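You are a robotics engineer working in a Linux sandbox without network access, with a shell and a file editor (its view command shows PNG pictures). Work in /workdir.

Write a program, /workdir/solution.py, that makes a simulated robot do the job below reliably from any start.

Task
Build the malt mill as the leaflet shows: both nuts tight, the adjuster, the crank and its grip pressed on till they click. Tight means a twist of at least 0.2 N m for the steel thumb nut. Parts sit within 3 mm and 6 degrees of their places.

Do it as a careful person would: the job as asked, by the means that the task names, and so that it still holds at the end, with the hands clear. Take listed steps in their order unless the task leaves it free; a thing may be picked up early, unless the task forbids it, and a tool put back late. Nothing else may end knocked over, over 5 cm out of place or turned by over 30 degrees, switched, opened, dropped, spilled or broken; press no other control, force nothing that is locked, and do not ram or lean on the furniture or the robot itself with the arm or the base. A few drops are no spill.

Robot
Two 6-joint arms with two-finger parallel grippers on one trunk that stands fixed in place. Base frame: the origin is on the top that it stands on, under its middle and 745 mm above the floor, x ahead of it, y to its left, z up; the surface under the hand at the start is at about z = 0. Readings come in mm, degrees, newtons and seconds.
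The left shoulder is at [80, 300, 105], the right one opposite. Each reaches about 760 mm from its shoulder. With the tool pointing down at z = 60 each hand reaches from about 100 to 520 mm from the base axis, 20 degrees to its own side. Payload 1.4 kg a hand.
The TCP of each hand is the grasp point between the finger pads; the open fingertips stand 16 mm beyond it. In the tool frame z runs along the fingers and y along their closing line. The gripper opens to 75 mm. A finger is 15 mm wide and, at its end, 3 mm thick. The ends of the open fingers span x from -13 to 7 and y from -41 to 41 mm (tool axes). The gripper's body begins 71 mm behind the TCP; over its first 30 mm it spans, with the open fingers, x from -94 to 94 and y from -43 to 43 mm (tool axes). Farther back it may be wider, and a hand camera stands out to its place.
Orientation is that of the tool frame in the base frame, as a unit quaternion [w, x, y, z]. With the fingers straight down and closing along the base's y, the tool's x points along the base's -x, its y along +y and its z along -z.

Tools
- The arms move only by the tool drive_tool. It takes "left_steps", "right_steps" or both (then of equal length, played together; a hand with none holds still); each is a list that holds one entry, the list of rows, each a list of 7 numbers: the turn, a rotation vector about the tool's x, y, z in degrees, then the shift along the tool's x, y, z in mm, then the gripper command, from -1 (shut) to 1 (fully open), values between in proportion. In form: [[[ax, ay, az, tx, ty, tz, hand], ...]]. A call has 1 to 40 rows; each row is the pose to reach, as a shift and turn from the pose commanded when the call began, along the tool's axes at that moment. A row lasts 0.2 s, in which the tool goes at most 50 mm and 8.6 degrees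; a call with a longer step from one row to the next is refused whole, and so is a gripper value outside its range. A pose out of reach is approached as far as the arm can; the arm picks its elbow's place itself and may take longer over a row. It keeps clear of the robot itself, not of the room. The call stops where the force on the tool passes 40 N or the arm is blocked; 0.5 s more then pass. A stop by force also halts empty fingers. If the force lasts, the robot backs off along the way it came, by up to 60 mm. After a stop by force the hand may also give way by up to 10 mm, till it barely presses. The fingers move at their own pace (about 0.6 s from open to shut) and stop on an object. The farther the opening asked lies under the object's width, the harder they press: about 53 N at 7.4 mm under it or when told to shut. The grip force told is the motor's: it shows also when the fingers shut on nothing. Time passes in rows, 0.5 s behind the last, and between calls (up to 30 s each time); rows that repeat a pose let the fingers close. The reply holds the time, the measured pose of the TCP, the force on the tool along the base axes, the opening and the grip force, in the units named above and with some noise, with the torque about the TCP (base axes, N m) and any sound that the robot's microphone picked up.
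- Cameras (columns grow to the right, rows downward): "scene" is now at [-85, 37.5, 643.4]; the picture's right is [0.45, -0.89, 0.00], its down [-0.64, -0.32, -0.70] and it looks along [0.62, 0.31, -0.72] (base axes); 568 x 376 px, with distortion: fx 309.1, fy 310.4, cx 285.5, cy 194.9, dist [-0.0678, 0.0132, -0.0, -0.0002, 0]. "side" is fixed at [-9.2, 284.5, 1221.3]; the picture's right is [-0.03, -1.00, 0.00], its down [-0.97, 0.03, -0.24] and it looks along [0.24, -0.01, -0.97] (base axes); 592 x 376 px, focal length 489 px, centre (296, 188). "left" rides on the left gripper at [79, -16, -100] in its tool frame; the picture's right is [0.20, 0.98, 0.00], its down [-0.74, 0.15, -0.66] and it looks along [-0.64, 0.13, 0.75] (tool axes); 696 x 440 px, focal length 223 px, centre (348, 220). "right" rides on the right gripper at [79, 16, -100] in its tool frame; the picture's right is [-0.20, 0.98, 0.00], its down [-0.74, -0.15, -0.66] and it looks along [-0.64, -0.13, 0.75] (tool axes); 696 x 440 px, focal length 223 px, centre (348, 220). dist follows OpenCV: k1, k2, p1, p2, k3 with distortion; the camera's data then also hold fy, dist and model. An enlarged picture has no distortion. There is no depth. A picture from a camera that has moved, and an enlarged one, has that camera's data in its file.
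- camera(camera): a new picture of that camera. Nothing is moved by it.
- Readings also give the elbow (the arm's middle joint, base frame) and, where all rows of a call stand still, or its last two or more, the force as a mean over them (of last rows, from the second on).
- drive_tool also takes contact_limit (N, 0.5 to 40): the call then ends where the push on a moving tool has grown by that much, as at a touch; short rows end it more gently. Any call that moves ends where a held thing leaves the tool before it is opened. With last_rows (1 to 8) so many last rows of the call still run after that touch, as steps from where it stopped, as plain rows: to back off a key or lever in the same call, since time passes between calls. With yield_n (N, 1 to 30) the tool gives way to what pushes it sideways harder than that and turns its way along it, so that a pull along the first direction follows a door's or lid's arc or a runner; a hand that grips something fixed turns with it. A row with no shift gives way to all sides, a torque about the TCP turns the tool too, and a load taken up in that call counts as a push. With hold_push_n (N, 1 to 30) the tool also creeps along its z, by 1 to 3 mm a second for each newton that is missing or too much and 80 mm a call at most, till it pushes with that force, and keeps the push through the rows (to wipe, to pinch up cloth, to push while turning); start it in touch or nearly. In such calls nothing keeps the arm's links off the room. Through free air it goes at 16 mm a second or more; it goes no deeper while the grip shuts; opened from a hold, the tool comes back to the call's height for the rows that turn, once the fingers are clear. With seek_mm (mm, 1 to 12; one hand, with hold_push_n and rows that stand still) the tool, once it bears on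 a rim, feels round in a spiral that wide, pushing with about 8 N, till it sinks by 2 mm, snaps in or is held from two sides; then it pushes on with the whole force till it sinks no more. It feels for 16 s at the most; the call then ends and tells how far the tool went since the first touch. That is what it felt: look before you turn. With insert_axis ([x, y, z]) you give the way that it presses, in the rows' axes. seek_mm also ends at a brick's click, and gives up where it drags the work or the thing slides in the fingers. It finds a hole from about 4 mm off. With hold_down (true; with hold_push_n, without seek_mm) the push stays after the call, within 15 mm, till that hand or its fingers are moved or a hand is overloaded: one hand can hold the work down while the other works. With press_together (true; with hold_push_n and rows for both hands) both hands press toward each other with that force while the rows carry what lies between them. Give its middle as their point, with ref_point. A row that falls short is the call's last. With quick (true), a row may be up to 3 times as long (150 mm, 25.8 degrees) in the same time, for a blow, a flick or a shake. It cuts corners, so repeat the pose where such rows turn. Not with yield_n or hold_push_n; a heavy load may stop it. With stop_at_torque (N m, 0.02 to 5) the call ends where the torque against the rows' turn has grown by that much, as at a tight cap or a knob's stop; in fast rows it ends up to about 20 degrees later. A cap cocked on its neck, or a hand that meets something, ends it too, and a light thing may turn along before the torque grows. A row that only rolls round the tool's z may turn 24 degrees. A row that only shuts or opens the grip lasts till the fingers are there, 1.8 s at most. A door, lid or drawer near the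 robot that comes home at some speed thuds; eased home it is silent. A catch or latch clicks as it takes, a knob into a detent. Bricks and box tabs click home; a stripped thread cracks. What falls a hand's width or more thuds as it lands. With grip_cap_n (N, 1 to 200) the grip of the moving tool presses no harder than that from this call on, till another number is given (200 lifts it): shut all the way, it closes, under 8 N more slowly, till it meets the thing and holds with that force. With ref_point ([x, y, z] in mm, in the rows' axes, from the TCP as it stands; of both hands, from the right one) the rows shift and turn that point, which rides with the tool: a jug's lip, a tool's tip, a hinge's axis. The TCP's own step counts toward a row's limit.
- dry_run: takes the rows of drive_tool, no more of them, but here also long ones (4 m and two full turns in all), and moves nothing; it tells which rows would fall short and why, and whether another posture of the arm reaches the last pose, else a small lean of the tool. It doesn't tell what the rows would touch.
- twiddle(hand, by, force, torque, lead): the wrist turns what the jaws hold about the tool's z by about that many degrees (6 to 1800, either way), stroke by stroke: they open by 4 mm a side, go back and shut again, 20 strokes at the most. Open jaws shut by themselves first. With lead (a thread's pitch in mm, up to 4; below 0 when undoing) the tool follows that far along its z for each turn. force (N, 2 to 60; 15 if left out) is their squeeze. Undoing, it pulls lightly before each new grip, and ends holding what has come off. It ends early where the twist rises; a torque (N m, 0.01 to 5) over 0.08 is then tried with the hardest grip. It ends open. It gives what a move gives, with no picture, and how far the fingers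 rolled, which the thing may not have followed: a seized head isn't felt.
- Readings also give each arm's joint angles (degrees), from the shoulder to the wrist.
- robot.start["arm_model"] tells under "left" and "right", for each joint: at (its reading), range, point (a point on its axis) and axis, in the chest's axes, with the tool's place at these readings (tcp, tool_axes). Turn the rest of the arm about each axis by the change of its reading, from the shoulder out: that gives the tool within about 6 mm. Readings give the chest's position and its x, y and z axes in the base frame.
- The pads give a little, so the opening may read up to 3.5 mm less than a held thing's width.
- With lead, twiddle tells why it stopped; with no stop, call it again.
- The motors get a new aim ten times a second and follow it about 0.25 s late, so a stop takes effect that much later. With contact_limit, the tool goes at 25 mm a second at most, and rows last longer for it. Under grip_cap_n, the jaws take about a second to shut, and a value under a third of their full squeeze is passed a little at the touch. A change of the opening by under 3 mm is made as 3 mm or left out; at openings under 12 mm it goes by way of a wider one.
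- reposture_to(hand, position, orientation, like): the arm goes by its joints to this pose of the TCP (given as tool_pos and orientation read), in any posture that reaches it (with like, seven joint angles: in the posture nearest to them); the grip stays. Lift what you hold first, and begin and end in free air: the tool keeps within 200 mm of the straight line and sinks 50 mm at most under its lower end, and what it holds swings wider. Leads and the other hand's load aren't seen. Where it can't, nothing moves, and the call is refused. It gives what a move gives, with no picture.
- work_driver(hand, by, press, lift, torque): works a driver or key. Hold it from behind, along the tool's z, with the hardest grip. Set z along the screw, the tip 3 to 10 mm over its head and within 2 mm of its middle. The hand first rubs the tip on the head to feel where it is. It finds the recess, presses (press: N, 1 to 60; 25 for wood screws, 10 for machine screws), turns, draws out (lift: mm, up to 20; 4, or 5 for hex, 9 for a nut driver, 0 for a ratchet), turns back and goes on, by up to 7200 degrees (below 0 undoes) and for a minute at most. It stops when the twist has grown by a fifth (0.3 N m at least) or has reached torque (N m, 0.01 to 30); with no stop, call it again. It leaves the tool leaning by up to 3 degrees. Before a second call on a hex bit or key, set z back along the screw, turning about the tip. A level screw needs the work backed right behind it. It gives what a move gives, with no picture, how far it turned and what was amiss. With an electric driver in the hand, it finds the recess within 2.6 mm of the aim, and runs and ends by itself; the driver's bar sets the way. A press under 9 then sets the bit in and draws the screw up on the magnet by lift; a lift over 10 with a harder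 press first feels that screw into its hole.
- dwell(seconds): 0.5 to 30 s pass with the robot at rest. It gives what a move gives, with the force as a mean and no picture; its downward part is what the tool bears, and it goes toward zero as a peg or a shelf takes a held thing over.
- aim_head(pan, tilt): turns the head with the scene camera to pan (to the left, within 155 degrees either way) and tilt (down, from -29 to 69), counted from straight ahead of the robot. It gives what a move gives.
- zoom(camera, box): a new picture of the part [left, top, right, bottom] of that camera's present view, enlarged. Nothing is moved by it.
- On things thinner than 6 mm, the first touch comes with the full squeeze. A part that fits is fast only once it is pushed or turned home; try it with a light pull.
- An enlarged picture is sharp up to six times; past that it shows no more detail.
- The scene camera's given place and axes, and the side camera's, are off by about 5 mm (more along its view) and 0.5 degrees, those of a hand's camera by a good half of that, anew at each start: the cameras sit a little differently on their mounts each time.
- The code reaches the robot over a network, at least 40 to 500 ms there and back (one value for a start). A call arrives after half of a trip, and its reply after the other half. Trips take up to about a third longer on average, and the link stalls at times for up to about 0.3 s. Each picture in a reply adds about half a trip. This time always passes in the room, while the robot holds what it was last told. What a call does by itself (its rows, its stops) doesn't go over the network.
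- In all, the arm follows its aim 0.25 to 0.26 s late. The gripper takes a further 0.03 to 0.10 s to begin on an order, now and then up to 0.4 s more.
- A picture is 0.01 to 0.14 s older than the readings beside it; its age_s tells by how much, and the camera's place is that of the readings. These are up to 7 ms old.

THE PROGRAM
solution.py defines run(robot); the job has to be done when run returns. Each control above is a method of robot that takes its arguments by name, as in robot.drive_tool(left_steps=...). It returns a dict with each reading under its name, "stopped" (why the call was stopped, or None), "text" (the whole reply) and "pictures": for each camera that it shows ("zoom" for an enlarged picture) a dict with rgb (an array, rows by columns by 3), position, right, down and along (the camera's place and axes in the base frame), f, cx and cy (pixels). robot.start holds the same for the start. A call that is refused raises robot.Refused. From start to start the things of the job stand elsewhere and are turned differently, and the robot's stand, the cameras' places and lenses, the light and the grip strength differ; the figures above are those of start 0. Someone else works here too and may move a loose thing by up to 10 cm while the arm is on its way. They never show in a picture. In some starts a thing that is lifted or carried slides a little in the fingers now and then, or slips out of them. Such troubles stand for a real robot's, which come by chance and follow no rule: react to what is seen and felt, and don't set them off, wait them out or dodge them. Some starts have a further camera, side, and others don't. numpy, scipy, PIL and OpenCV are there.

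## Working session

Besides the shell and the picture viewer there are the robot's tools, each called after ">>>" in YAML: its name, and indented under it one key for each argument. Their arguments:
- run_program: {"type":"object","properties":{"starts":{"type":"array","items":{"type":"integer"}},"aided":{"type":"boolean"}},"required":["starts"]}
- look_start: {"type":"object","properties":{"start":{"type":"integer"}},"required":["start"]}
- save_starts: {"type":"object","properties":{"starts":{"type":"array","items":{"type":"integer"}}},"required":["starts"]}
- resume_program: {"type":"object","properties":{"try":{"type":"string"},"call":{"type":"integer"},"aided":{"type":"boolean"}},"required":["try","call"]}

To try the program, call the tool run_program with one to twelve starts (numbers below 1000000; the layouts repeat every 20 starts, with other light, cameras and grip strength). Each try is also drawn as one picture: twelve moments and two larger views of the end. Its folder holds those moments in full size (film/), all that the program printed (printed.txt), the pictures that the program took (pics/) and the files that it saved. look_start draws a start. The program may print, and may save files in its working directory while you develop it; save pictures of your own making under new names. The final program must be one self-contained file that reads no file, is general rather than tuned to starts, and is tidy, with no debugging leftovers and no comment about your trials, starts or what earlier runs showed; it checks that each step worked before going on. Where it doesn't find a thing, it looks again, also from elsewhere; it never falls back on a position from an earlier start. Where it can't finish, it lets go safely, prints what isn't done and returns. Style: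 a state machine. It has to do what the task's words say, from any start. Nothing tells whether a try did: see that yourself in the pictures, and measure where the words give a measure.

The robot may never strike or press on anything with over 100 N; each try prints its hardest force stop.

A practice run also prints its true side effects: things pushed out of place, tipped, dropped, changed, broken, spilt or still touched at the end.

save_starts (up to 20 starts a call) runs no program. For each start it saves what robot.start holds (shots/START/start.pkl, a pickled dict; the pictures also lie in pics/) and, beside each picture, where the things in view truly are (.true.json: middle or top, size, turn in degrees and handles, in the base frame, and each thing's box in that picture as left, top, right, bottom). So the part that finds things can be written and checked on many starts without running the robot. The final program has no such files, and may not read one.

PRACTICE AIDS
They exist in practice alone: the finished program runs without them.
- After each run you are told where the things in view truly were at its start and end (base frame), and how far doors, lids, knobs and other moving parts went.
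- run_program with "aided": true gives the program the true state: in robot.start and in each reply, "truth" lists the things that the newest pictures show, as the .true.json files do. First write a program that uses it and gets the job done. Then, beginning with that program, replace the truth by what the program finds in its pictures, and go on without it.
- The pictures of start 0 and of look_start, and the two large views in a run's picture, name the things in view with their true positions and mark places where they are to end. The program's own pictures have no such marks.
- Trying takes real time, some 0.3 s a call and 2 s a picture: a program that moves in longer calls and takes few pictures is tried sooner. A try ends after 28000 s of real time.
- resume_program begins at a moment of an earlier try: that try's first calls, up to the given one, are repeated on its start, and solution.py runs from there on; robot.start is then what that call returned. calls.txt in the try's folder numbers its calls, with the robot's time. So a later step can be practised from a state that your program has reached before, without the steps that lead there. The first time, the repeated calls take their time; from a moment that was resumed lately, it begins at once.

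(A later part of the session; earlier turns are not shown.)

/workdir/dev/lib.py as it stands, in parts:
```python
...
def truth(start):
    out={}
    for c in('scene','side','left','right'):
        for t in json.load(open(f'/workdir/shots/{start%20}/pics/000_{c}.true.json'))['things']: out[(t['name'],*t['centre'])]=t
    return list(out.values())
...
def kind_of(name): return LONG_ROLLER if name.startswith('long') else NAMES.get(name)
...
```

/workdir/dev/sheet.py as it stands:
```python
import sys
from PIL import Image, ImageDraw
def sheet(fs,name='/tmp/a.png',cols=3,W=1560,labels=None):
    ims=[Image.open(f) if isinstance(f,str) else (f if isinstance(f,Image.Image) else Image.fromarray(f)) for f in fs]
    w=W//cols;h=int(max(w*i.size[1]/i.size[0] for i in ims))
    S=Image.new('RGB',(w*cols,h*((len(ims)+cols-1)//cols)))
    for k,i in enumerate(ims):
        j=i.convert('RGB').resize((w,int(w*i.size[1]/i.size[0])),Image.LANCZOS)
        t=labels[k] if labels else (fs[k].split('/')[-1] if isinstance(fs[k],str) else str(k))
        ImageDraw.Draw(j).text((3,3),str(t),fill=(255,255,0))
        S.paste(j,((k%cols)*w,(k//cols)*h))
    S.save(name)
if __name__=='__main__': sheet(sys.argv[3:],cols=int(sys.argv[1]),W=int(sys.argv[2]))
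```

```bash
cd /workdir && cat src/h_arm.py src/i_eye.py src/j_find.py
```

```text
# ---------------------------------------------------------------- moving the arm

OPEN, SHUT = 75.0, 0.0


class Arm:
    """Drives the left arm by its true joint angles, making up for friction and for the give under a load."""

    def __init__(self, robot, room):
        self.robot, self.room, self.reply = robot, room, robot.start
        self.aim = self.reading = read_joints(robot.start)
        self.bias, self.friction, self.ways = np.zeros(6), np.zeros(6), np.zeros(6)
        self.jaws, self.load, self.clicks = OPEN, Load(), 0
        self.target = self.joints

    @property
    def stance(self):
        return Stance(self.reading - BACKLASH * self.ways, sum(joint_torques(self.reading, self.load)))

    @property
    def joints(self):
        return self.room.calibration.joints(self.stance)

    @property
    def tool(self):
        return self.room.calibration.tool(self.joints)

    @property
    def width(self):
        return self.reply["left_grip_width"]

    def take(self, reply):
        self.reply, self.reading = reply, read_joints(reply)
        self.clicks += "click" in reply["text"]

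    def reset(self):
        """Gives the robot a known aim at the place where the arm stands."""
        self.aim = np.clip(self.reading - MOTOR_GIVE * joint_torques(self.reading, self.load)[1],
                           JOINT_MIN + 1, JOINT_MAX - 1)
        tool = forward(self.aim)
        orientation = np.roll(Rotation.from_matrix(tool[:3, :3]).as_quat(), 1)
        self.take(self.robot.reposture_to(hand="left", position=tool[:3, 3].tolist(), orientation=orientation.tolist()))
        self.target = self.joints

    def send(self, commands, jaws):
        """Plays motor commands, one or more rows for each."""
        rows, last = [], self.aim
        for command, opening in zip(np.clip(commands, JOINT_MIN + 0.3, JOINT_MAX - 0.3), jaws):
            step = to_twist(inverse(forward(last)) @ forward(command))
            count = int(max(length(step[:3]) / 7.5, length(step[3:]) / 45)) + 1
            rows += [(joints, opening) for joints in np.linspace(last, command, count + 1)[1:]]
            last = command
        for first in range(0, len(rows), 40):
            back = inverse(forward(self.aim))
            steps = [[*to_twist(back @ forward(joints)).tolist(), 2 * float(opening) / OPEN - 1]
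                     for joints, opening in rows[first:first + 40]]
            self.take(self.robot.drive_tool(left_steps=[steps]))
            self.aim, self.jaws = rows[first + len(steps) - 1]
            if self.reply["stopped"]:
                self.aim, self.target = self.reading, self.joints
                raise Trouble(self.reply["stopped"])

    def play(self, path, load=None, jaws=None):
        """Goes through the postures, one for each row, while the load changes evenly to the given one."""
        path, load = np.atleast_2d(path), load or self.load
        ways = []
        for step in np.diff(path, axis=0, prepend=[self.target]):
            self.ways = np.where(np.abs(step) > 0.04, np.sign(step), self.ways)
            ways.append(self.ways)
        share = np.linspace(0, 1, len(path) + 1)[1:, None]
        commands = ((1 - share) * self.room.calibration.command(path, self.load)
                    + share * self.room.calibration.command(path, load))
        self.target, self.load = path[-1], load
        self.send(commands + self.bias + self.friction * np.array(ways),
                  np.broadcast_to(self.jaws if jaws is None else jaws, len(path)))

    def glide(self, path, clearance, fastest=45.0, **changes):
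        """Follows a fine chain of postures, the slower the less room there is and the nearer its ends are."""
        steps = length(np.diff(landmarks(path), axis=0)).max(1) + 1e-6
        done = np.cumsum(steps) - steps / 2
        pace = np.minimum(4 + 0.8 * np.maximum(clearance, 0)[1:], 3 + 0.6 * np.minimum(done, steps.sum() - done))
        time = np.r_[0, np.cumsum(steps / np.minimum(pace, fastest))]
        times = np.linspace(0, time[-1], int(time[-1]) + 2)[1:]
        self.play(np.stack([np.interp(times, time, angles) for angles in path.T], 1), **changes)

    def travel(self, goal):
        """Goes to a posture by a way that is clear of all things."""
        self.glide(*self.room.route(self.target, goal, self.width))

    def line(self, tool, count):
        """The postures along the straight line from the present target to a pose of the tool."""
        start = self.room.calibration.tool(self.target)
        twist = offset_from(tool, start)
        path = self.room.calibration.solve(np.array([nudge(start, twist * share) for share in np.linspace(0, 1, count)]))
        if np.isnan(path).any():
            raise Trouble("out of reach")
        return path

    def slide(self, tool, fastest=12.0, **changes):
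        """Goes straight to a pose of the tool."""
        self.glide(self.line(tool, 20), np.full(20, FAR), fastest, **changes)

    def settle(self, point=(0, 0, 0), within=0.5):
        """Works off what is left between the target and the place that a point of the tool has got to."""
        for _ in range(4):
            miss = self.target - self.joints
            if length(apply(self.room.calibration.tool(self.target) - self.tool, point)) < within:
                break
            ways = np.where(np.abs(miss) > 0.08, np.sign(miss), self.ways)
            self.bias += miss * np.where(ways == self.ways, 0.9, 0.6) * (np.abs(miss) > 0.05)
            self.ways = ways
            self.play([self.target] * 2)

    def feel_friction(self):
        """Measures how far each joint trails its command, by a small slow move there and back."""
        middle, lags = self.target, []
        for side in (1, -1):
            self.play(middle + side * np.outer([-1.5, -3, -3, -2, -1.2, -0.6, -0.3, 0], np.ones(6)))
            lags.append(self.aim - self.reading)
        self.friction, self.bias = 0.85 * np.maximum(lags[0] - lags[1], 0) / 2, (lags[0] + lags[1]) / 2

    def set_jaws(self, opening, load=None):
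        self.play([self.target] * 3, load, opening)


# ---------------------------------------------------------------- taking pictures

def take_view(arm, points):
    """An enlarged picture of the hand's camera that takes in the points."""
    calibration = arm.room.calibration
    local = apply(inverse(arm.tool @ calibration.mount), points)
    pixels = np.clip(local[:, :2] / np.maximum(local[:, 2:], 20) * FOCAL + PICTURE / 2, 0, PICTURE)
    half = PICTURE / 2 * np.clip((np.ptp(pixels, axis=0) / PICTURE).max(), 1 / 6, 1)
    middle = np.clip((pixels.min(0) + pixels.max(0)) / 2, half, PICTURE - half)
    box = np.round(np.r_[middle - half, middle + half]).astype(int).tolist()
    picture = arm.robot.zoom(camera="left", box=box)["pictures"]["zoom"]
    axes = Rotation.from_matrix(np.c_[picture["right"], picture["down"], picture["along"]]).as_matrix()
    arm.reading = backward(pose(axes @ CAMERA_MOUNT[:3, :3].T, arm.reply["left_tool_pos"]))
    return View(picture, arm.stance, arm.width).place(calibration)


def share_in_view(calibration, tools, points, opening):
    """The share of the points that the camera has in its picture, past the gripper, in each pose of the tool."""
    in_tool = apply(inverse(tools), points)
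    local = apply(inverse(calibration.mount), in_tool)
    inside = np.all(np.abs(local[..., :2]) * FOCAL < local[..., 2:] * (PICTURE / 2 - 6), -1)
    hidden = gripper_hides(in_tool.reshape(-1, 3), calibration.mount[:3, 3], opening).reshape(inside.shape)
    return (inside & ~hidden).mean(1)


def viewpoints(room, points, distances, tilts, opening, count=3000):
    """Free postures in which the camera sees the points, and the direction from them to the camera in each."""
    def draw(low, high):
        return room.random.uniform(low, high, count)

    sight = (shift(points.mean(0)) @ turn(2, draw(0, 360)) @ turn(1, draw(*tilts))
             @ shift(np.outer(draw(*distances), UP)) @ turn(0, 180) @ turn(2, draw(0, 360)))
    tools = sight @ turn(0, draw(-32, 15)) @ turn(1, draw(-42, 42)) @ inverse(room.calibration.mount)
    joints = room.calibration.solve(tools)
    usable = np.flatnonzero(joint_room(joints) > 7)
    if len(usable):
        seen = share_in_view(room.calibration, tools[usable], points, opening)
        usable = usable[seen >= min(np.quantile(seen, 0.7), 0.95)][:300]
        usable = usable[room.clearance(joints[usable], opening) > 15]
    return joints[usable], -sight[usable, :3, 2]


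def patch(middle, reach):
    """Points that cover a level disc around the middle."""
    return middle + np.concatenate([apply(spins(30), [reach, 0, 0]), apply(spins(60), [reach / 2, 0, 0])])


def effort(joints, start):
    """How far the hand has to go from the start to each posture."""
    return length(landmarks(joints) - landmarks(start)).max(-1) + 0.5 * np.abs(joints - start).max(-1)


def around(point, reach):
    """The corners of a cube around the point."""
    return point + reach * np.stack(grid(*[(-1, 1)] * 3), 1)


# ---------------------------------------------------------------- calibrating on the mill's base

def level(place):
    """The pose of the base that stands on the mat at x, y and a heading."""
    return shift([*place[:2], MAT_TOP + MILL_FLOOR]) @ turn(2, place[2])


def laid_flat(view, image, corner, cell, counts):
    """A view's image laid onto the level plane of the corner, with its columns along x and its rows along y."""
    lens = np.array([[view.focal, 0, view.centre[0]], [0, view.focal, view.centre[1]], [0, 0, 1]])
    to_pixels = lens @ view.camera[:3, :3].T @ np.c_[[cell, 0, 0], [0, cell, 0], corner - view.camera[:3, 3]]
    return cv2.warpPerspective(image, to_pixels, tuple(map(int, counts)), borderValue=[np.nan] * 3,
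                               flags=cv2.INTER_LINEAR | cv2.WARP_INVERSE_MAP)


def spot_base(view, middle):
    """The pose of the base, found from its red plate, or None."""
    corner = np.r_[middle[:2] - 300, MAT_TOP + MILL_FLOOR]
    red, green, blue = np.moveaxis(np.nan_to_num(laid_flat(view, view.smooth, corner, 2, (300, 300))), -1, 0)
    mask = (red > 1.12 * green + 8) & (green - blue < 0.45 * (red - green))
    mask = cv2.morphologyEx(mask.astype(np.uint8), cv2.MORPH_OPEN, np.ones((3, 3)))
    fits = []
    for contour in cv2.findContours(mask, cv2.RETR_EXTERNAL, cv2.CHAIN_APPROX_NONE)[0]:
        centre, sides, angle = cv2.minAreaRect(contour)
        if 50 < max(sides) < 110 and 18 < min(sides) < 45:
            angle = (angle + 90 * (sides[1] > sides[0])) % 180
            guess = level([*corner[:2] + 2 * np.array(centre), angle])
            fits.append(sight_base(view, guess, 18))
    best = max(fits, key=lambda fit: fit.support, default=None)
    return best.frame if best and best.support > 0.45 else None


def sight_base(view, guess, reach):
    """Fits the base to one picture, in which it may lie off the guess by the reach."""
    frame = best_of(BASE.shape, displaced(guess, reach, 3, (-4, -2, 0, 2, 4)), [view], 3)[0]
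    frame = refine(BASE.shape, frame, [view], [2, 2, 4, 15, 15, 15], (5, 3.5, 2)).frame
    frame = best_of(BASE.shape, tipped(frame, 7, 0.7), [view], 1.5)[0]
    return refine(BASE.shape, frame, [view], [4, 4, 4, 15, 15, 15], (2, 1.2, 0.8, 0.5, 0.3))


def calibrate(sightings):
    """The calibration and the pose of the base that best explain the sightings: (stance, base as the camera saw it)."""
    stances, seen = zip(*sightings)
    stance = Stance(np.array([s.joints for s in stances]), np.array([s.torques for s in stances]))
    count = len(Calibration.SPREAD)

    def bases(calibration):
        return calibration.tool(calibration.joints(stance)) @ calibration.mount @ np.array(seen)

    def misses(unknowns):
        found, base = bases(Calibration.from_deviations(unknowns[:count])), level(unknowns[count:])
        turns = Rotation.from_matrix(found[:, :3, :3] @ base[:3, :3].T).as_rotvec(degrees=True)
        errors = np.c_[turns / 0.1, (found[:, :3, 3] - base[:3, 3]) / 0.4].ravel()
        return np.r_[unknowns[:count], errors / (1 + (errors / 3) ** 2) ** 0.25]

    first = bases(Calibration())[0]
    unknowns = least_squares(misses, np.r_[np.zeros(count), first[:2, 3], heading(first[:3, 0])], method="lm").x
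    return Calibration.from_deviations(unknowns[:count]), level(unknowns[count:])


# ---------------------------------------------------------------- finding the loose parts

CELL = 2.0


@dataclass
class Find:
    thing: Thing
    score: float  # above 0.5 for a true part, and seldom else


class Sweep:
    """The edges that several views show together on level planes over an area, apart from those of some things."""

    def __init__(self, views, low, high, ignored):
        self.views, self.low, self.spectra = views, np.array(low[:2]), {}
        self.counts = np.array([fft.next_fast_len(int(span / CELL)) for span in np.subtract(high, low)[:2]])
        self.images = []
        for view in views:
            masked = copy.copy(view)
            masked.blockers = ignored
            shown = masked.shows(view.table_points(4), 0).reshape(-1, len(np.arange(2, view.size[0], 4)))
            shown = cv2.resize(shown.astype(np.float32), tuple(map(int, view.size))) > 0.9
            self.images.append(np.where(shown[..., None], view.smooth, np.nan))

    def spectrum(self, height):
        if height not in self.spectra:
            edges, weights = np.zeros(self.counts[::-1], np.complex64), np.full(self.counts[::-1], 0.01)
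            for view, image in zip(self.views, self.images):
                nadir, above = (view.camera[:2, 3] - self.low) / CELL, (view.camera[2, 3] - height) / CELL
                first, last = [np.clip(nadir + side * above, 0, self.counts).astype(int) for side in (-1, 1)]
                if np.all(last - first > 4):
                    flat = laid_flat(view, image, np.r_[self.low + (first - 0.25) * CELL, height], CELL / 2,
                                     2 * (last - first))
                    seen = edge_field(cv2.resize(flat, None, fx=0.5, fy=0.5), 2 + view.grain)
                    window = np.s_[first[1]:last[1], first[0]:last[0]]
                    rows, columns = np.ogrid[window]
                    slant = ((columns - nadir[0]) ** 2 + (rows - nadir[1]) ** 2) / above ** 2
                    weight = np.isfinite(seen) / (1 + slant) ** 6
                    edges[window] += np.nan_to_num(seen) * weight
                    weights[window] += weight
            self.spectra[height] = fft.fft2((edges / weights).astype(np.complex64))
        return self.spectra[height]

    def hunches(self, kind):
        """The poses in which the part, as seen from above, fits the edges best."""
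        found, floors = [], np.array([0, MAT_TOP, 2 * MAT_TOP + 2])
        for turns in kind.lies:
            points, ways, height = from_above(kind, turns)
            spectra = np.array([self.spectrum(4 * round((floor + height) / 4)) for floor in floors])
            best, best_yaw = np.zeros((2, *spectra.shape), np.float32)
            for yaw in [0] if kind.is_round and turns[1] % 180 == 0 else np.arange(0, 360, 650 / kind.shape.size):
                rotation, template = turn(2, yaw)[:2, :2], np.zeros(spectra.shape[1:], np.complex64)
                columns, rows = np.round(points @ rotation.T / CELL).astype(int).T
                np.add.at(template, (rows, columns), -doubled(ways @ rotation.T) / (len(points) + 15))
                scores = fft.ifft2(spectra * fft.fft2(template).conj()).real
                best_yaw[scores > best] = yaw
                np.maximum(best, scores, out=best)
            for peak in map(tuple, np.argwhere((best == ndimage.maximum_filter(best, (5, 9, 9))) & (best > 0.2))):
                place = shift([*self.low + CELL * np.array(peak[:0:-1]), floors[peak[0]]]) @ turn(2, best_yaw[peak])
                found.append(Find(Thing(kind, place @ kind.resting(turns)), best[peak]))
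        return [find.thing for find in sorted(found, key=lambda find: -find.score)]


def from_above(kind, turns):
    """The edges that show a resting part from above, as points and directions, and their usual height."""
    frame = kind.resting(turns)
    eye = apply(inverse(frame), 320 * UP)
    points, ways = kind.shape.edges(eye, 1.5)
    clear = ~kind.shape.hides(points, eye, -0.05)
    points, ways = apply(frame, points[clear]), ways[clear] @ frame[:3, :3].T
    height = np.median(points[:, 2])
    plain = (np.abs(points[:, 2] - height) < 20) & (np.abs(ways[:, 2]) < 0.8)
    return points[plain, :2], unit(ways[plain, :2]), height


def views_of(thing, views, others, count=4):
    """The views that show most of the thing, and largest."""
    middle, points = thing.middle(), thing.skin()[::7]
    views = [view for view in views if np.all(np.abs(view.project(middle) / view.size - 0.5) < 0.5)]
    worth = np.array([view.shows(points).mean() ** 4 / view.mm_per_pixel(middle) for view in views])
    best = np.argsort(-worth)[:count]
    return [views[index].among(others, thing) for index in best if worth[index] > 0.2 * worth.max()]


def off_colour(thing, views):
    """How unlike its kind the thing is coloured in the views; up to 2 is usual."""
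    starts, colours = zip(*thing.kind.colours)
    samples, misses = [view.colours(thing) for view in views], []
    for index, colour in enumerate(colours):
        patches = [seen[np.digitize(heights, starts[1:]) == index] for heights, seen in samples]
        medians = [np.median(seen, 0) for seen in patches if len(seen) > 3]
        if medians:
            red, green, blue = np.log(np.add(medians, 4) / np.add(colour, 4)).T
            misses.append(length(np.median([(red - green) / 0.08, (blue - green) / 0.11, green / 0.35], 1)))
    return misses[0] + 0.5 * max(misses[-1] - 2.5, 0) * (len(misses) > 1) if misses else 9.0


def home_in(thing, views, supports, tolerances=(2.0, 1.2, 0.8, 0.5)):
    """Fits a resting part that lies within some mm and degrees of its guessed pose."""
    kind, middle = thing.kind, thing.kind.shape.corners.mean(0)
    shape, frame = Shape().add(kind.shape, -middle), thing.frame @ shift(middle)
    lean = 5 if abs(frame[2, 2]) < 0.9 or not kind.is_round else 1
    frame = best_of(shape, np.concatenate([displaced(shift(height * UP) @ frame, 4.5, 1.5, (-3, 0, 3))
                                           for height in ((-4, -2, 0) if lean > 1 else (0,))]), views, 2)[0]
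    if lean > 1:
        frame = best_of(shape, tipped(frame, 16, 2), views, 2)[0]
    fit = refine(shape, frame, views, [lean, lean, 5, 3, 3, 1.5], tolerances)
    thing = Thing(kind, fit.frame @ shift(-middle))
    edges = fit.support + 0.5 * best_of(shape, fit.frame[None], views, 1)[1]
    return Find(thing, edges - 0.15 * max(off_colour(thing, views) - 2, 0)
                - np.clip(0.04 * (abs(thing.gap(supports)) - 2), 0, 0.25))


def twins(thing):
    """The thing end for end, about its main body, if that makes a difference."""
    kind, band = thing.kind, thing.kind.bands[0]
    if kind.reversible or kind is PLATE:
        return []
    middle = (0, 0, (band.low + band.high) / 2) if kind.is_round else (CRANK_ARM / 2, 0, 28)
    return [Thing(kind, thing.frame @ shift(middle) @ turn(axis, 180) @ shift(np.negative(middle)))
            for axis in ((0,) if kind.is_round else (0, 1, 2))]


def finds_of(kind, count, sweep, known):
    """Follows up the best hunches for a kind, but none that is explained already."""
    finds, taken, tries = [], [thing for thing in known if thing.kind in PARTS], 8 + 3 * count
    for hunch in sweep.hunches(kind)[:200]:
        thing = hunch.dropped(known)
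        if any(other.distance(thing.middle()) < 0 for other in taken) or abs(thing.middle() - hunch.middle())[2] > 18:
            continue
        views = views_of(thing, sweep.views, known)
        if views and off_colour(thing, views) < 4.5:
            found = [home_in(thing, views, known)]
            if found[0].score > 0.3:
                found += [home_in(twin.dropped(known), views, known) for twin in twins(found[0].thing)]
            finds.append(max(found, key=lambda find: find.score))
            taken += [finds[-1].thing] * (finds[-1].score > 0.85).item()
            if len(finds) >= tries or sum(find.score > 0.95 for find in finds) > count:
                break
    return finds


def find_parts(wanted, sweep, known):
    """The parts of the wanted kinds (a list, with repeats) that the sweep shows, apart from the known things."""
    finds, parts = [], []
    for kind in dict.fromkeys(wanted):
        finds += finds_of(kind, wanted.count(kind), sweep, known)
    for find in sorted(finds, key=lambda find: -find.score):
        thing = find.thing
        if (find.score > 0.42 and sum(part.thing.kind is thing.kind for part in parts) < wanted.count(thing.kind)
                and not any(map(thing.overlaps, known + [part.thing for part in parts]))):
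            parts.append(find)
    find_parts.all = finds
    return parts
```

```bash
cd /workdir && cat dev/lib.py dev/fake.py dev/e4.py dev/t13.py dev/t_cal.py; ls start0/pics shots/0 shots/0/pics
```

```text
import glob,os,sys,pickle,time,json
for _f in sorted(glob.glob('/workdir/src/*.py')): exec(compile(open(_f).read(),_f,'exec'))
np.set_printoptions(precision=2,suppress=True,linewidth=190)
cv2.setNumThreads(1)
sys.path.insert(0,'/workdir/dev')
from sheet import sheet
def bright(rgb): return (255*(rgb/255.)**.75).astype('u1')
def overlay(v,items,zoom=1,crop=None,spacing=1.5):
    im=cv2.resize(bright(v.rgb),None,fx=zoom,fy=zoom,interpolation=cv2.INTER_CUBIC);allp=[]
    for k,it in enumerate(items):
        sh,fr=(it.kind.shape,it.frame) if hasattr(it,'kind') else it
        _,px,_=v.outline(sh,fr,spacing);px=(px+.5)*zoom-.5;allp.append(px)
        for p in px: cv2.circle(im,tuple(map(int,np.round(p*8))),4,[(0,255,255),(255,0,255),(0,255,0),(255,255,0)][k%4],-1,cv2.LINE_AA,3)
    if crop and sum(map(len,allp)):
        p=np.concatenate(allp);c=(p.min(0)+p.max(0))/2;h=max((np.ptp(p,axis=0)/[1.4,1]).max()/2*crop,20)
        im=cv2.getRectSubPix(im,(int(2.8*h),int(2*h)),tuple(map(float,c)))
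    return im
def truth(start):
    out={}
    for c in('scene','side','left','right'):
        for t in json.load(open(f'/workdir/shots/{start%20}/pics/000_{c}.true.json'))['things']: out[(t['name'],*t['centre'])]=t
    return list(out.values())
def pack(v): return dict(rgb=v.rgb,f=v.focal,cx=v.centre[0]+.5,cy=v.centre[1]+.5,joints=v.stance.joints,torques=v.stance.torques,opening=v.opening)
def unpack(d): return View(d,Stance(d['joints'],d['torques']),d['opening'])
def survey_data(s,run='012'):
    f=f'/workdir/runs/{run}_start{s}/views.pkl';cd,B=pickle.load(open(f.replace('views','cal'),'rb'));c=Calibration(**cd)
    return [unpack(d).place(c) for d in pickle.load(open(f,'rb'))],c,B
STARTS=(0,22,3,45,66,8,29,12,57,38)
NAMES={'bronze bush':BUSH,'short idler roller':SHORT_ROLLER,'white thrust ring':RING,'black spacer tube':TUBE,'red end plate':PLATE,'steel thumb nut':NUT,'yellow gap adjuster':ADJUSTER,'green crank':CRANK,'wooden crank grip':GRIP}
def kind_of(name): return LONG_ROLLER if name.startswith('long') else NAMES.get(name)
def true_parts(s,bench):
    T=[(kind_of(t['name']),np.array(t['centre']),t['tilt']) for t in truth(s) if kind_of(t['name'])]
    T+={2:[(RING,np.array([301,711,5.]),0)],9:[(RING,np.array([292,698,11.]),90)],12:[(BUSH,np.array([129,335,8.]),0)]}.get(s%20,[])
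    return [(k,apply(bench,c-[310 if s%20==12 else 360,320,0]),t) for k,c,t in T]
from lib import *
class Fake:
    class Refused(Exception): pass
    def __init__(s,start):
        s.start=pickle.load(open(f'/workdir/shots/{start}/start.pkl','rb'));s.start['truth']=truth(start);s.T=forward(read_joints(s.start));s.g=75;s.calls=0;s.rows=0;s.path=[]
    def rep(s):
        q=backward(s.T);s.calls+=1;assert (q>JOINT_MIN).all() and (q<JOINT_MAX).all(),q
        return {'stopped':None,'text':'','left_tool_pos':s.T[:3,3].tolist(),'left_joint angles':np.insert(q,2,0).tolist(),'left_grip_width':s.g}
    def reposture_to(s,hand,position,orientation):
        s.T=pose(Rotation.from_quat(np.roll(orientation,-1)).as_matrix(),position);return s.rep()
    def drive_tool(s,left_steps):
        R=np.array(left_steps[0]);assert len(R)<=40;d=np.diff(R,axis=0,prepend=np.zeros((1,7)));s.rows+=len(R)
        s.T=s.T@from_twist(R[-1,:6]);s.g=(R[-1,6]+1)*37.5;return s.rep()
    def zoom(s,camera,box):
        k=696/(box[2]-box[0]);return {'pictures':{'zoom':dict(rgb=np.zeros((440,696,3),'u1'),f=223.1*k,cx=(348-box[0])*k,cy=(220-box[1])*k)}}
import sys;sys.path.insert(0,'/workdir/dev')
from lib import *
def run(robot):
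    t0=time.process_time();room=Room();arm=Arm(robot,room);out=[]
    plate=[t for t in robot.start['truth'] if 'plate' in t['name']][0]['centre'] if not isinstance(robot.start['truth'],dict) else [t for t in robot.start['truth']['things'] if 'plate' in t['name']][0]['centre']
    mill=np.array([plate[0]-145,320,41.])
    box=lambda c,s:Thing(Kind('x',Shape().box((0,0,0),s)),shift(c))
    room.things=[box((400,350,85),(600,1200,170)),box((mill[0]+380,300,300),(200,1500,600)),box((-30,0,400),(130,130,800)),box((250,-330,250),(700,200,500))]
    arm.reset();up=arm.target+[0,-13,-7,-2,0,0];arm.glide(np.linspace(arm.target,up,10),np.full(10,20.),jaws=SHUT);arm.feel_friction()
    print('friction',arm.friction,arm.bias,arm.tool[:3,3],room.clearance(arm.target[None],0))
    def shot(tag,pts): d=pack(take_view(arm,pts));d['tag']=tag;d['err']=arm.aim-arm.reading;d['ways']=arm.ways;d['lag']=arm.target-arm.joints;out.append(d)
    P=patch(np.array([340,310,30.]),200);Q,N=viewpoints(room,P,(380,430),(0,12),0);arm.travel(Q[effort(Q,arm.target).argmin()]);shot('first',P)
    M=apply(shift(mill)@turn(2,90),np.r_[np.stack(grid((-112,0,112),(-68,68),(-20,)),1),np.stack(grid((-75,75),(-15,15),(128,)),1)]);Q,N=viewpoints(room,M,(240,320),(0,45),0,8000);print(len(Q))
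    chosen=[arm.target]
    for k in range(11):
        d=np.min([length((Q-c)*[1,1,1,1,1,.6]) for c in chosen],0);chosen.append(Q[d.argmax()])
    chosen=chosen[1:]
    while chosen:
        q=chosen.pop(effort(np.array(chosen),arm.target).argmin());arm.travel(q)
        shot('cal',M)
    for j,y in enumerate(np.linspace(-370,420,6)):
        for x in (-150,10,165)[::(-1)**j]:
            p=mill*[1,1,0]+[x,y,20];P=patch(p,125);Q,N=viewpoints(room,P,(290,350),(0,22),0,5000)
            if not len(Q): print('none',p);continue
            arm.travel(Q[(effort(Q,arm.target)+15*angle_between(N,UP)).argmin()])
            shot('survey',P)
    pickle.dump(out,open('views.pkl','wb'));print('lag',np.std([d['lag'] for d in out],0),'cpu',time.process_time()-t0)
from lib import *
for s in map(int,sys.argv[1:]):
    V,c,B=survey_data(s);bench=B@turn(2,-90)@shift([45,0,-41.6]);base=Thing(BASE,B);T=true_parts(s,bench);t0=time.time()
    sur=surroundings(bench);others=[base,Thing(BENCH,bench)]+sur
    P=find_parts([k for k in PARTS for _ in range(k.count)],Sweep(V,bench[:3,3]-[330,490,0],bench[:3,3]+[250,530,0],[base]+sur),others);o=[]
    for f in P:
        p=f.thing;d,t=min((length(p.middle()-c),t) for k,c,t in T if k is p.kind);tl=angle_between(p.frame[:3,2],UP)
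        o.append('%s %.2f'%(p.kind.name[:5],f.score)+(' BAD(%.0f %.0f/%.0f %s)'%(d,tl,t,p.middle().round()) if d>4.5 or (abs(tl-t)>12 and not(p.kind.reversible and abs(tl+t-180)<12)) else ''))
    false=[(round(float(f.score),2),f.thing.kind.name) for f in find_parts.all if min(length(f.thing.middle()-c) for k,c,t in T)>25]
    print(s,len(P),'%.0fs'%(time.time()-t0),', '.join(o),'| false',sorted(false)[::-1][:3],len(find_parts.all),flush=True)
from lib import *
for f in sorted(glob.glob('/workdir/runs/012*/views.pkl')):
    t0=time.time();V=[unpack(d) for d in pickle.load(open(f,'rb'))];c=Calibration();B=spot_base(V[0].place(c),np.array([340,310,30.]))
    if B is None: print(f,'NO BASE');continue
    S=[(V[0].stance,inverse(V[0].camera)@B)];c,B=calibrate(S);sup=[];jump=[]
    for k,v in enumerate(V[1:12]):
        r=sight_base(v.place(c),B,36 if k<4 else 9);sup.append(r.support);jump.append(length(r.frame[:3,3]-B[:3,3]))
        if r.support>.45: S.append((v.stance,inverse(v.camera)@r.frame));c,B=calibrate(S)
    E=np.array([offset_from(c.tool(c.joints(s))@c.mount@m,B) for s,m in S])
    print(f.split('/')[-2],len(S),'minsup %.2f'%min(sup),np.round(jump).astype(int),'res',E.std(0),'%.1fs'%(time.time()-t0))
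    print('   ',c.errors[0],c.errors[2,[1,3,4]],c.errors[1,1:5],to_twist(inverse(CAMERA_MOUNT)@c.mount),to_twist(c.foot)[[0,1,5]],B[:2,3],'%.1f'%heading(B[:3,0]))
    pickle.dump((c.__dict__,B),open(f.replace('views','cal'),'wb'))
shots/0:
pics
start.pkl

shots/0/pics:
000_left.json
000_left.png
000_left.true.json
000_right.json
000_right.png
000_right.true.json
000_scene.json
000_scene.png
000_scene.true.json
000_side.json
000_side.png
000_side.true.json

start0/pics:
000_left.json
000_left.png
000_right.json
000_right.png
000_scene.json
000_scene.png
000_side.json
000_side.png
```

View /workdir/start0/pics/000_side.png

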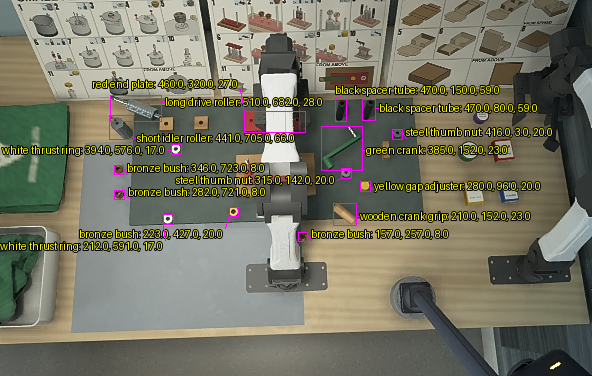

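```bash
cd /workdir/dev && cat sheet.py && OMP_NUM_THREADS=1 python -c "
from lib import *
for s in range(20):
    print(s,' '.join('%s(%d,%d,%d|%d)'%(t['name'].split()[-1][:4] if 'roller' not in t['name'] else t['name'][0].upper(),*t['centre'],t['tilt']) for t in truth(s) if kind_of(t['name']) and (t['tilt']>3 or kind_of(t['name']) in (LONG_ROLLER,SHORT_ROLLER,CRANK))))
print([ (t['name'],t['centre']) for t in truth(0) if kind_of(t['name'])])
"
```

```text
import sys
from PIL import Image, ImageDraw
def sheet(fs,name='/tmp/a.png',cols=3,W=1560,labels=None):
    ims=[Image.open(f) if isinstance(f,str) else (f if isinstance(f,Image.Image) else Image.fromarray(f)) for f in fs]
    w=W//cols;h=int(max(w*i.size[1]/i.size[0] for i in ims))
    S=Image.new('RGB',(w*cols,h*((len(ims)+cols-1)//cols)))
    for k,i in enumerate(ims):
        j=i.convert('RGB').resize((w,int(w*i.size[1]/i.size[0])),Image.LANCZOS)
        t=labels[k] if labels else (fs[k].split('/')[-1] if isinstance(fs[k],str) else str(k))
        ImageDraw.Draw(j).text((3,3),str(t),fill=(255,255,0))
        S.paste(j,((k%cols)*w,(k//cols)*h))
    S.save(name)
if __name__=='__main__': sheet(sys.argv[3:],cols=int(sys.argv[1]),W=int(sys.argv[2]))
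0 bush(282,721,8|180) L(510,682,28|90) S(441,705,66|0) cran(385,152,23|90) grip(210,152,23|90)
1 L(467,652,28|90) S(473,461,28|90) cran(385,117,23|90) grip(429,-88,11|90)
2 bush(215,726,8|180) L(467,640,28|90) S(444,699,66|0) cran(399,80,23|90) grip(154,11,11|90)
3 L(393,425,32|85) S(478,673,28|90) cran(380,35,46|0) grip(444,-36,23|90)
4 L(477,645,28|90) S(448,699,66|0) cran(370,80,46|0) grip(208,70,24|90)
5 L(469,468,28|90) S(539,636,16|90) cran(261,72,23|90) grip(442,193,23|90)
6 bush(211,703,10|90) L(540,425,16|90) S(446,698,66|0) cran(370,80,46|0) grip(204,153,23|90)
7 L(521,484,28|90) S(430,735,16|89) cran(394,155,23|90) grip(150,121,12|90)
8 bush(425,700,10|73) L(455,612,46|90) S(545,677,16|90) cran(338,105,23|90) grip(512,59,23|90)
9 L(509,481,28|90) S(481,639,28|90) cran(366,155,23|90) grip(485,-38,24|90)
10 L(482,434,28|90) S(363,518,28|90) cran(413,95,23|90) grip(151,38,11|90)
11 L(438,697,72|0) S(469,455,28|90) cran(382,79,23|90) grip(180,-5,17|105)
12 L(458,634,28|90) S(459,579,28|90) cran(320,80,46|0) grip(86,66,11|90)
13 L(446,641,30|99) S(502,658,28|90) ring(390,715,5|180) cran(370,80,46|0) grip(208,122,23|90)
14 L(476,444,28|90) S(455,653,28|90) cran(273,75,23|90) grip(446,204,24|90)
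15 L(444,668,28|90) S(540,514,16|90) cran(370,80,46|0) grip(511,175,23|90)
16 L(540,536,16|90) S(468,661,28|90) cran(408,80,23|90) grip(476,-43,23|90)
17 bush(227,700,9|72) bush(301,727,8|180) L(463,411,34|83) S(471,676,28|90) cran(372,149,23|90) grip(207,150,23|90)
18 L(475,441,28|90) S(501,627,28|90) cran(360,116,23|90) grip(489,-90,12|90)
19 L(460,443,28|90) S(488,641,28|90) cran(335,60,23|90) grip(501,201,24|90)
[('bronze bush', [223.0, 427.0, 20.0]), ('bronze bush', [282.0, 721.0, 8.0]), ('bronze bush', [157.0, 257.0, 8.0]), ('bronze bush', [346.0, 723.0, 8.0]), ('long drive roller', [510.0, 682.0, 28.0]), ('short idler roller', [441.0, 705.0, 66.0]), ('white thrust ring', [212.0, 591.0, 17.0]), ('black spacer tube', [470.0, 150.0, 59.0]), ('white thrust ring', [394.0, 576.0, 17.0]), ('black spacer tube', [470.0, 80.0, 59.0]), ('red end plate', [460.0, 320.0, 27.0]), ('steel thumb nut', [315.0, 142.0, 20.0]), ('steel thumb nut', [416.0, 3.0, 20.0]), ('yellow gap adjuster', [280.0, 96.0, 20.0]), ('green crank', [385.0, 152.0, 23.0]), ('wooden crank grip', [210.0, 152.0, 23.0])]
```

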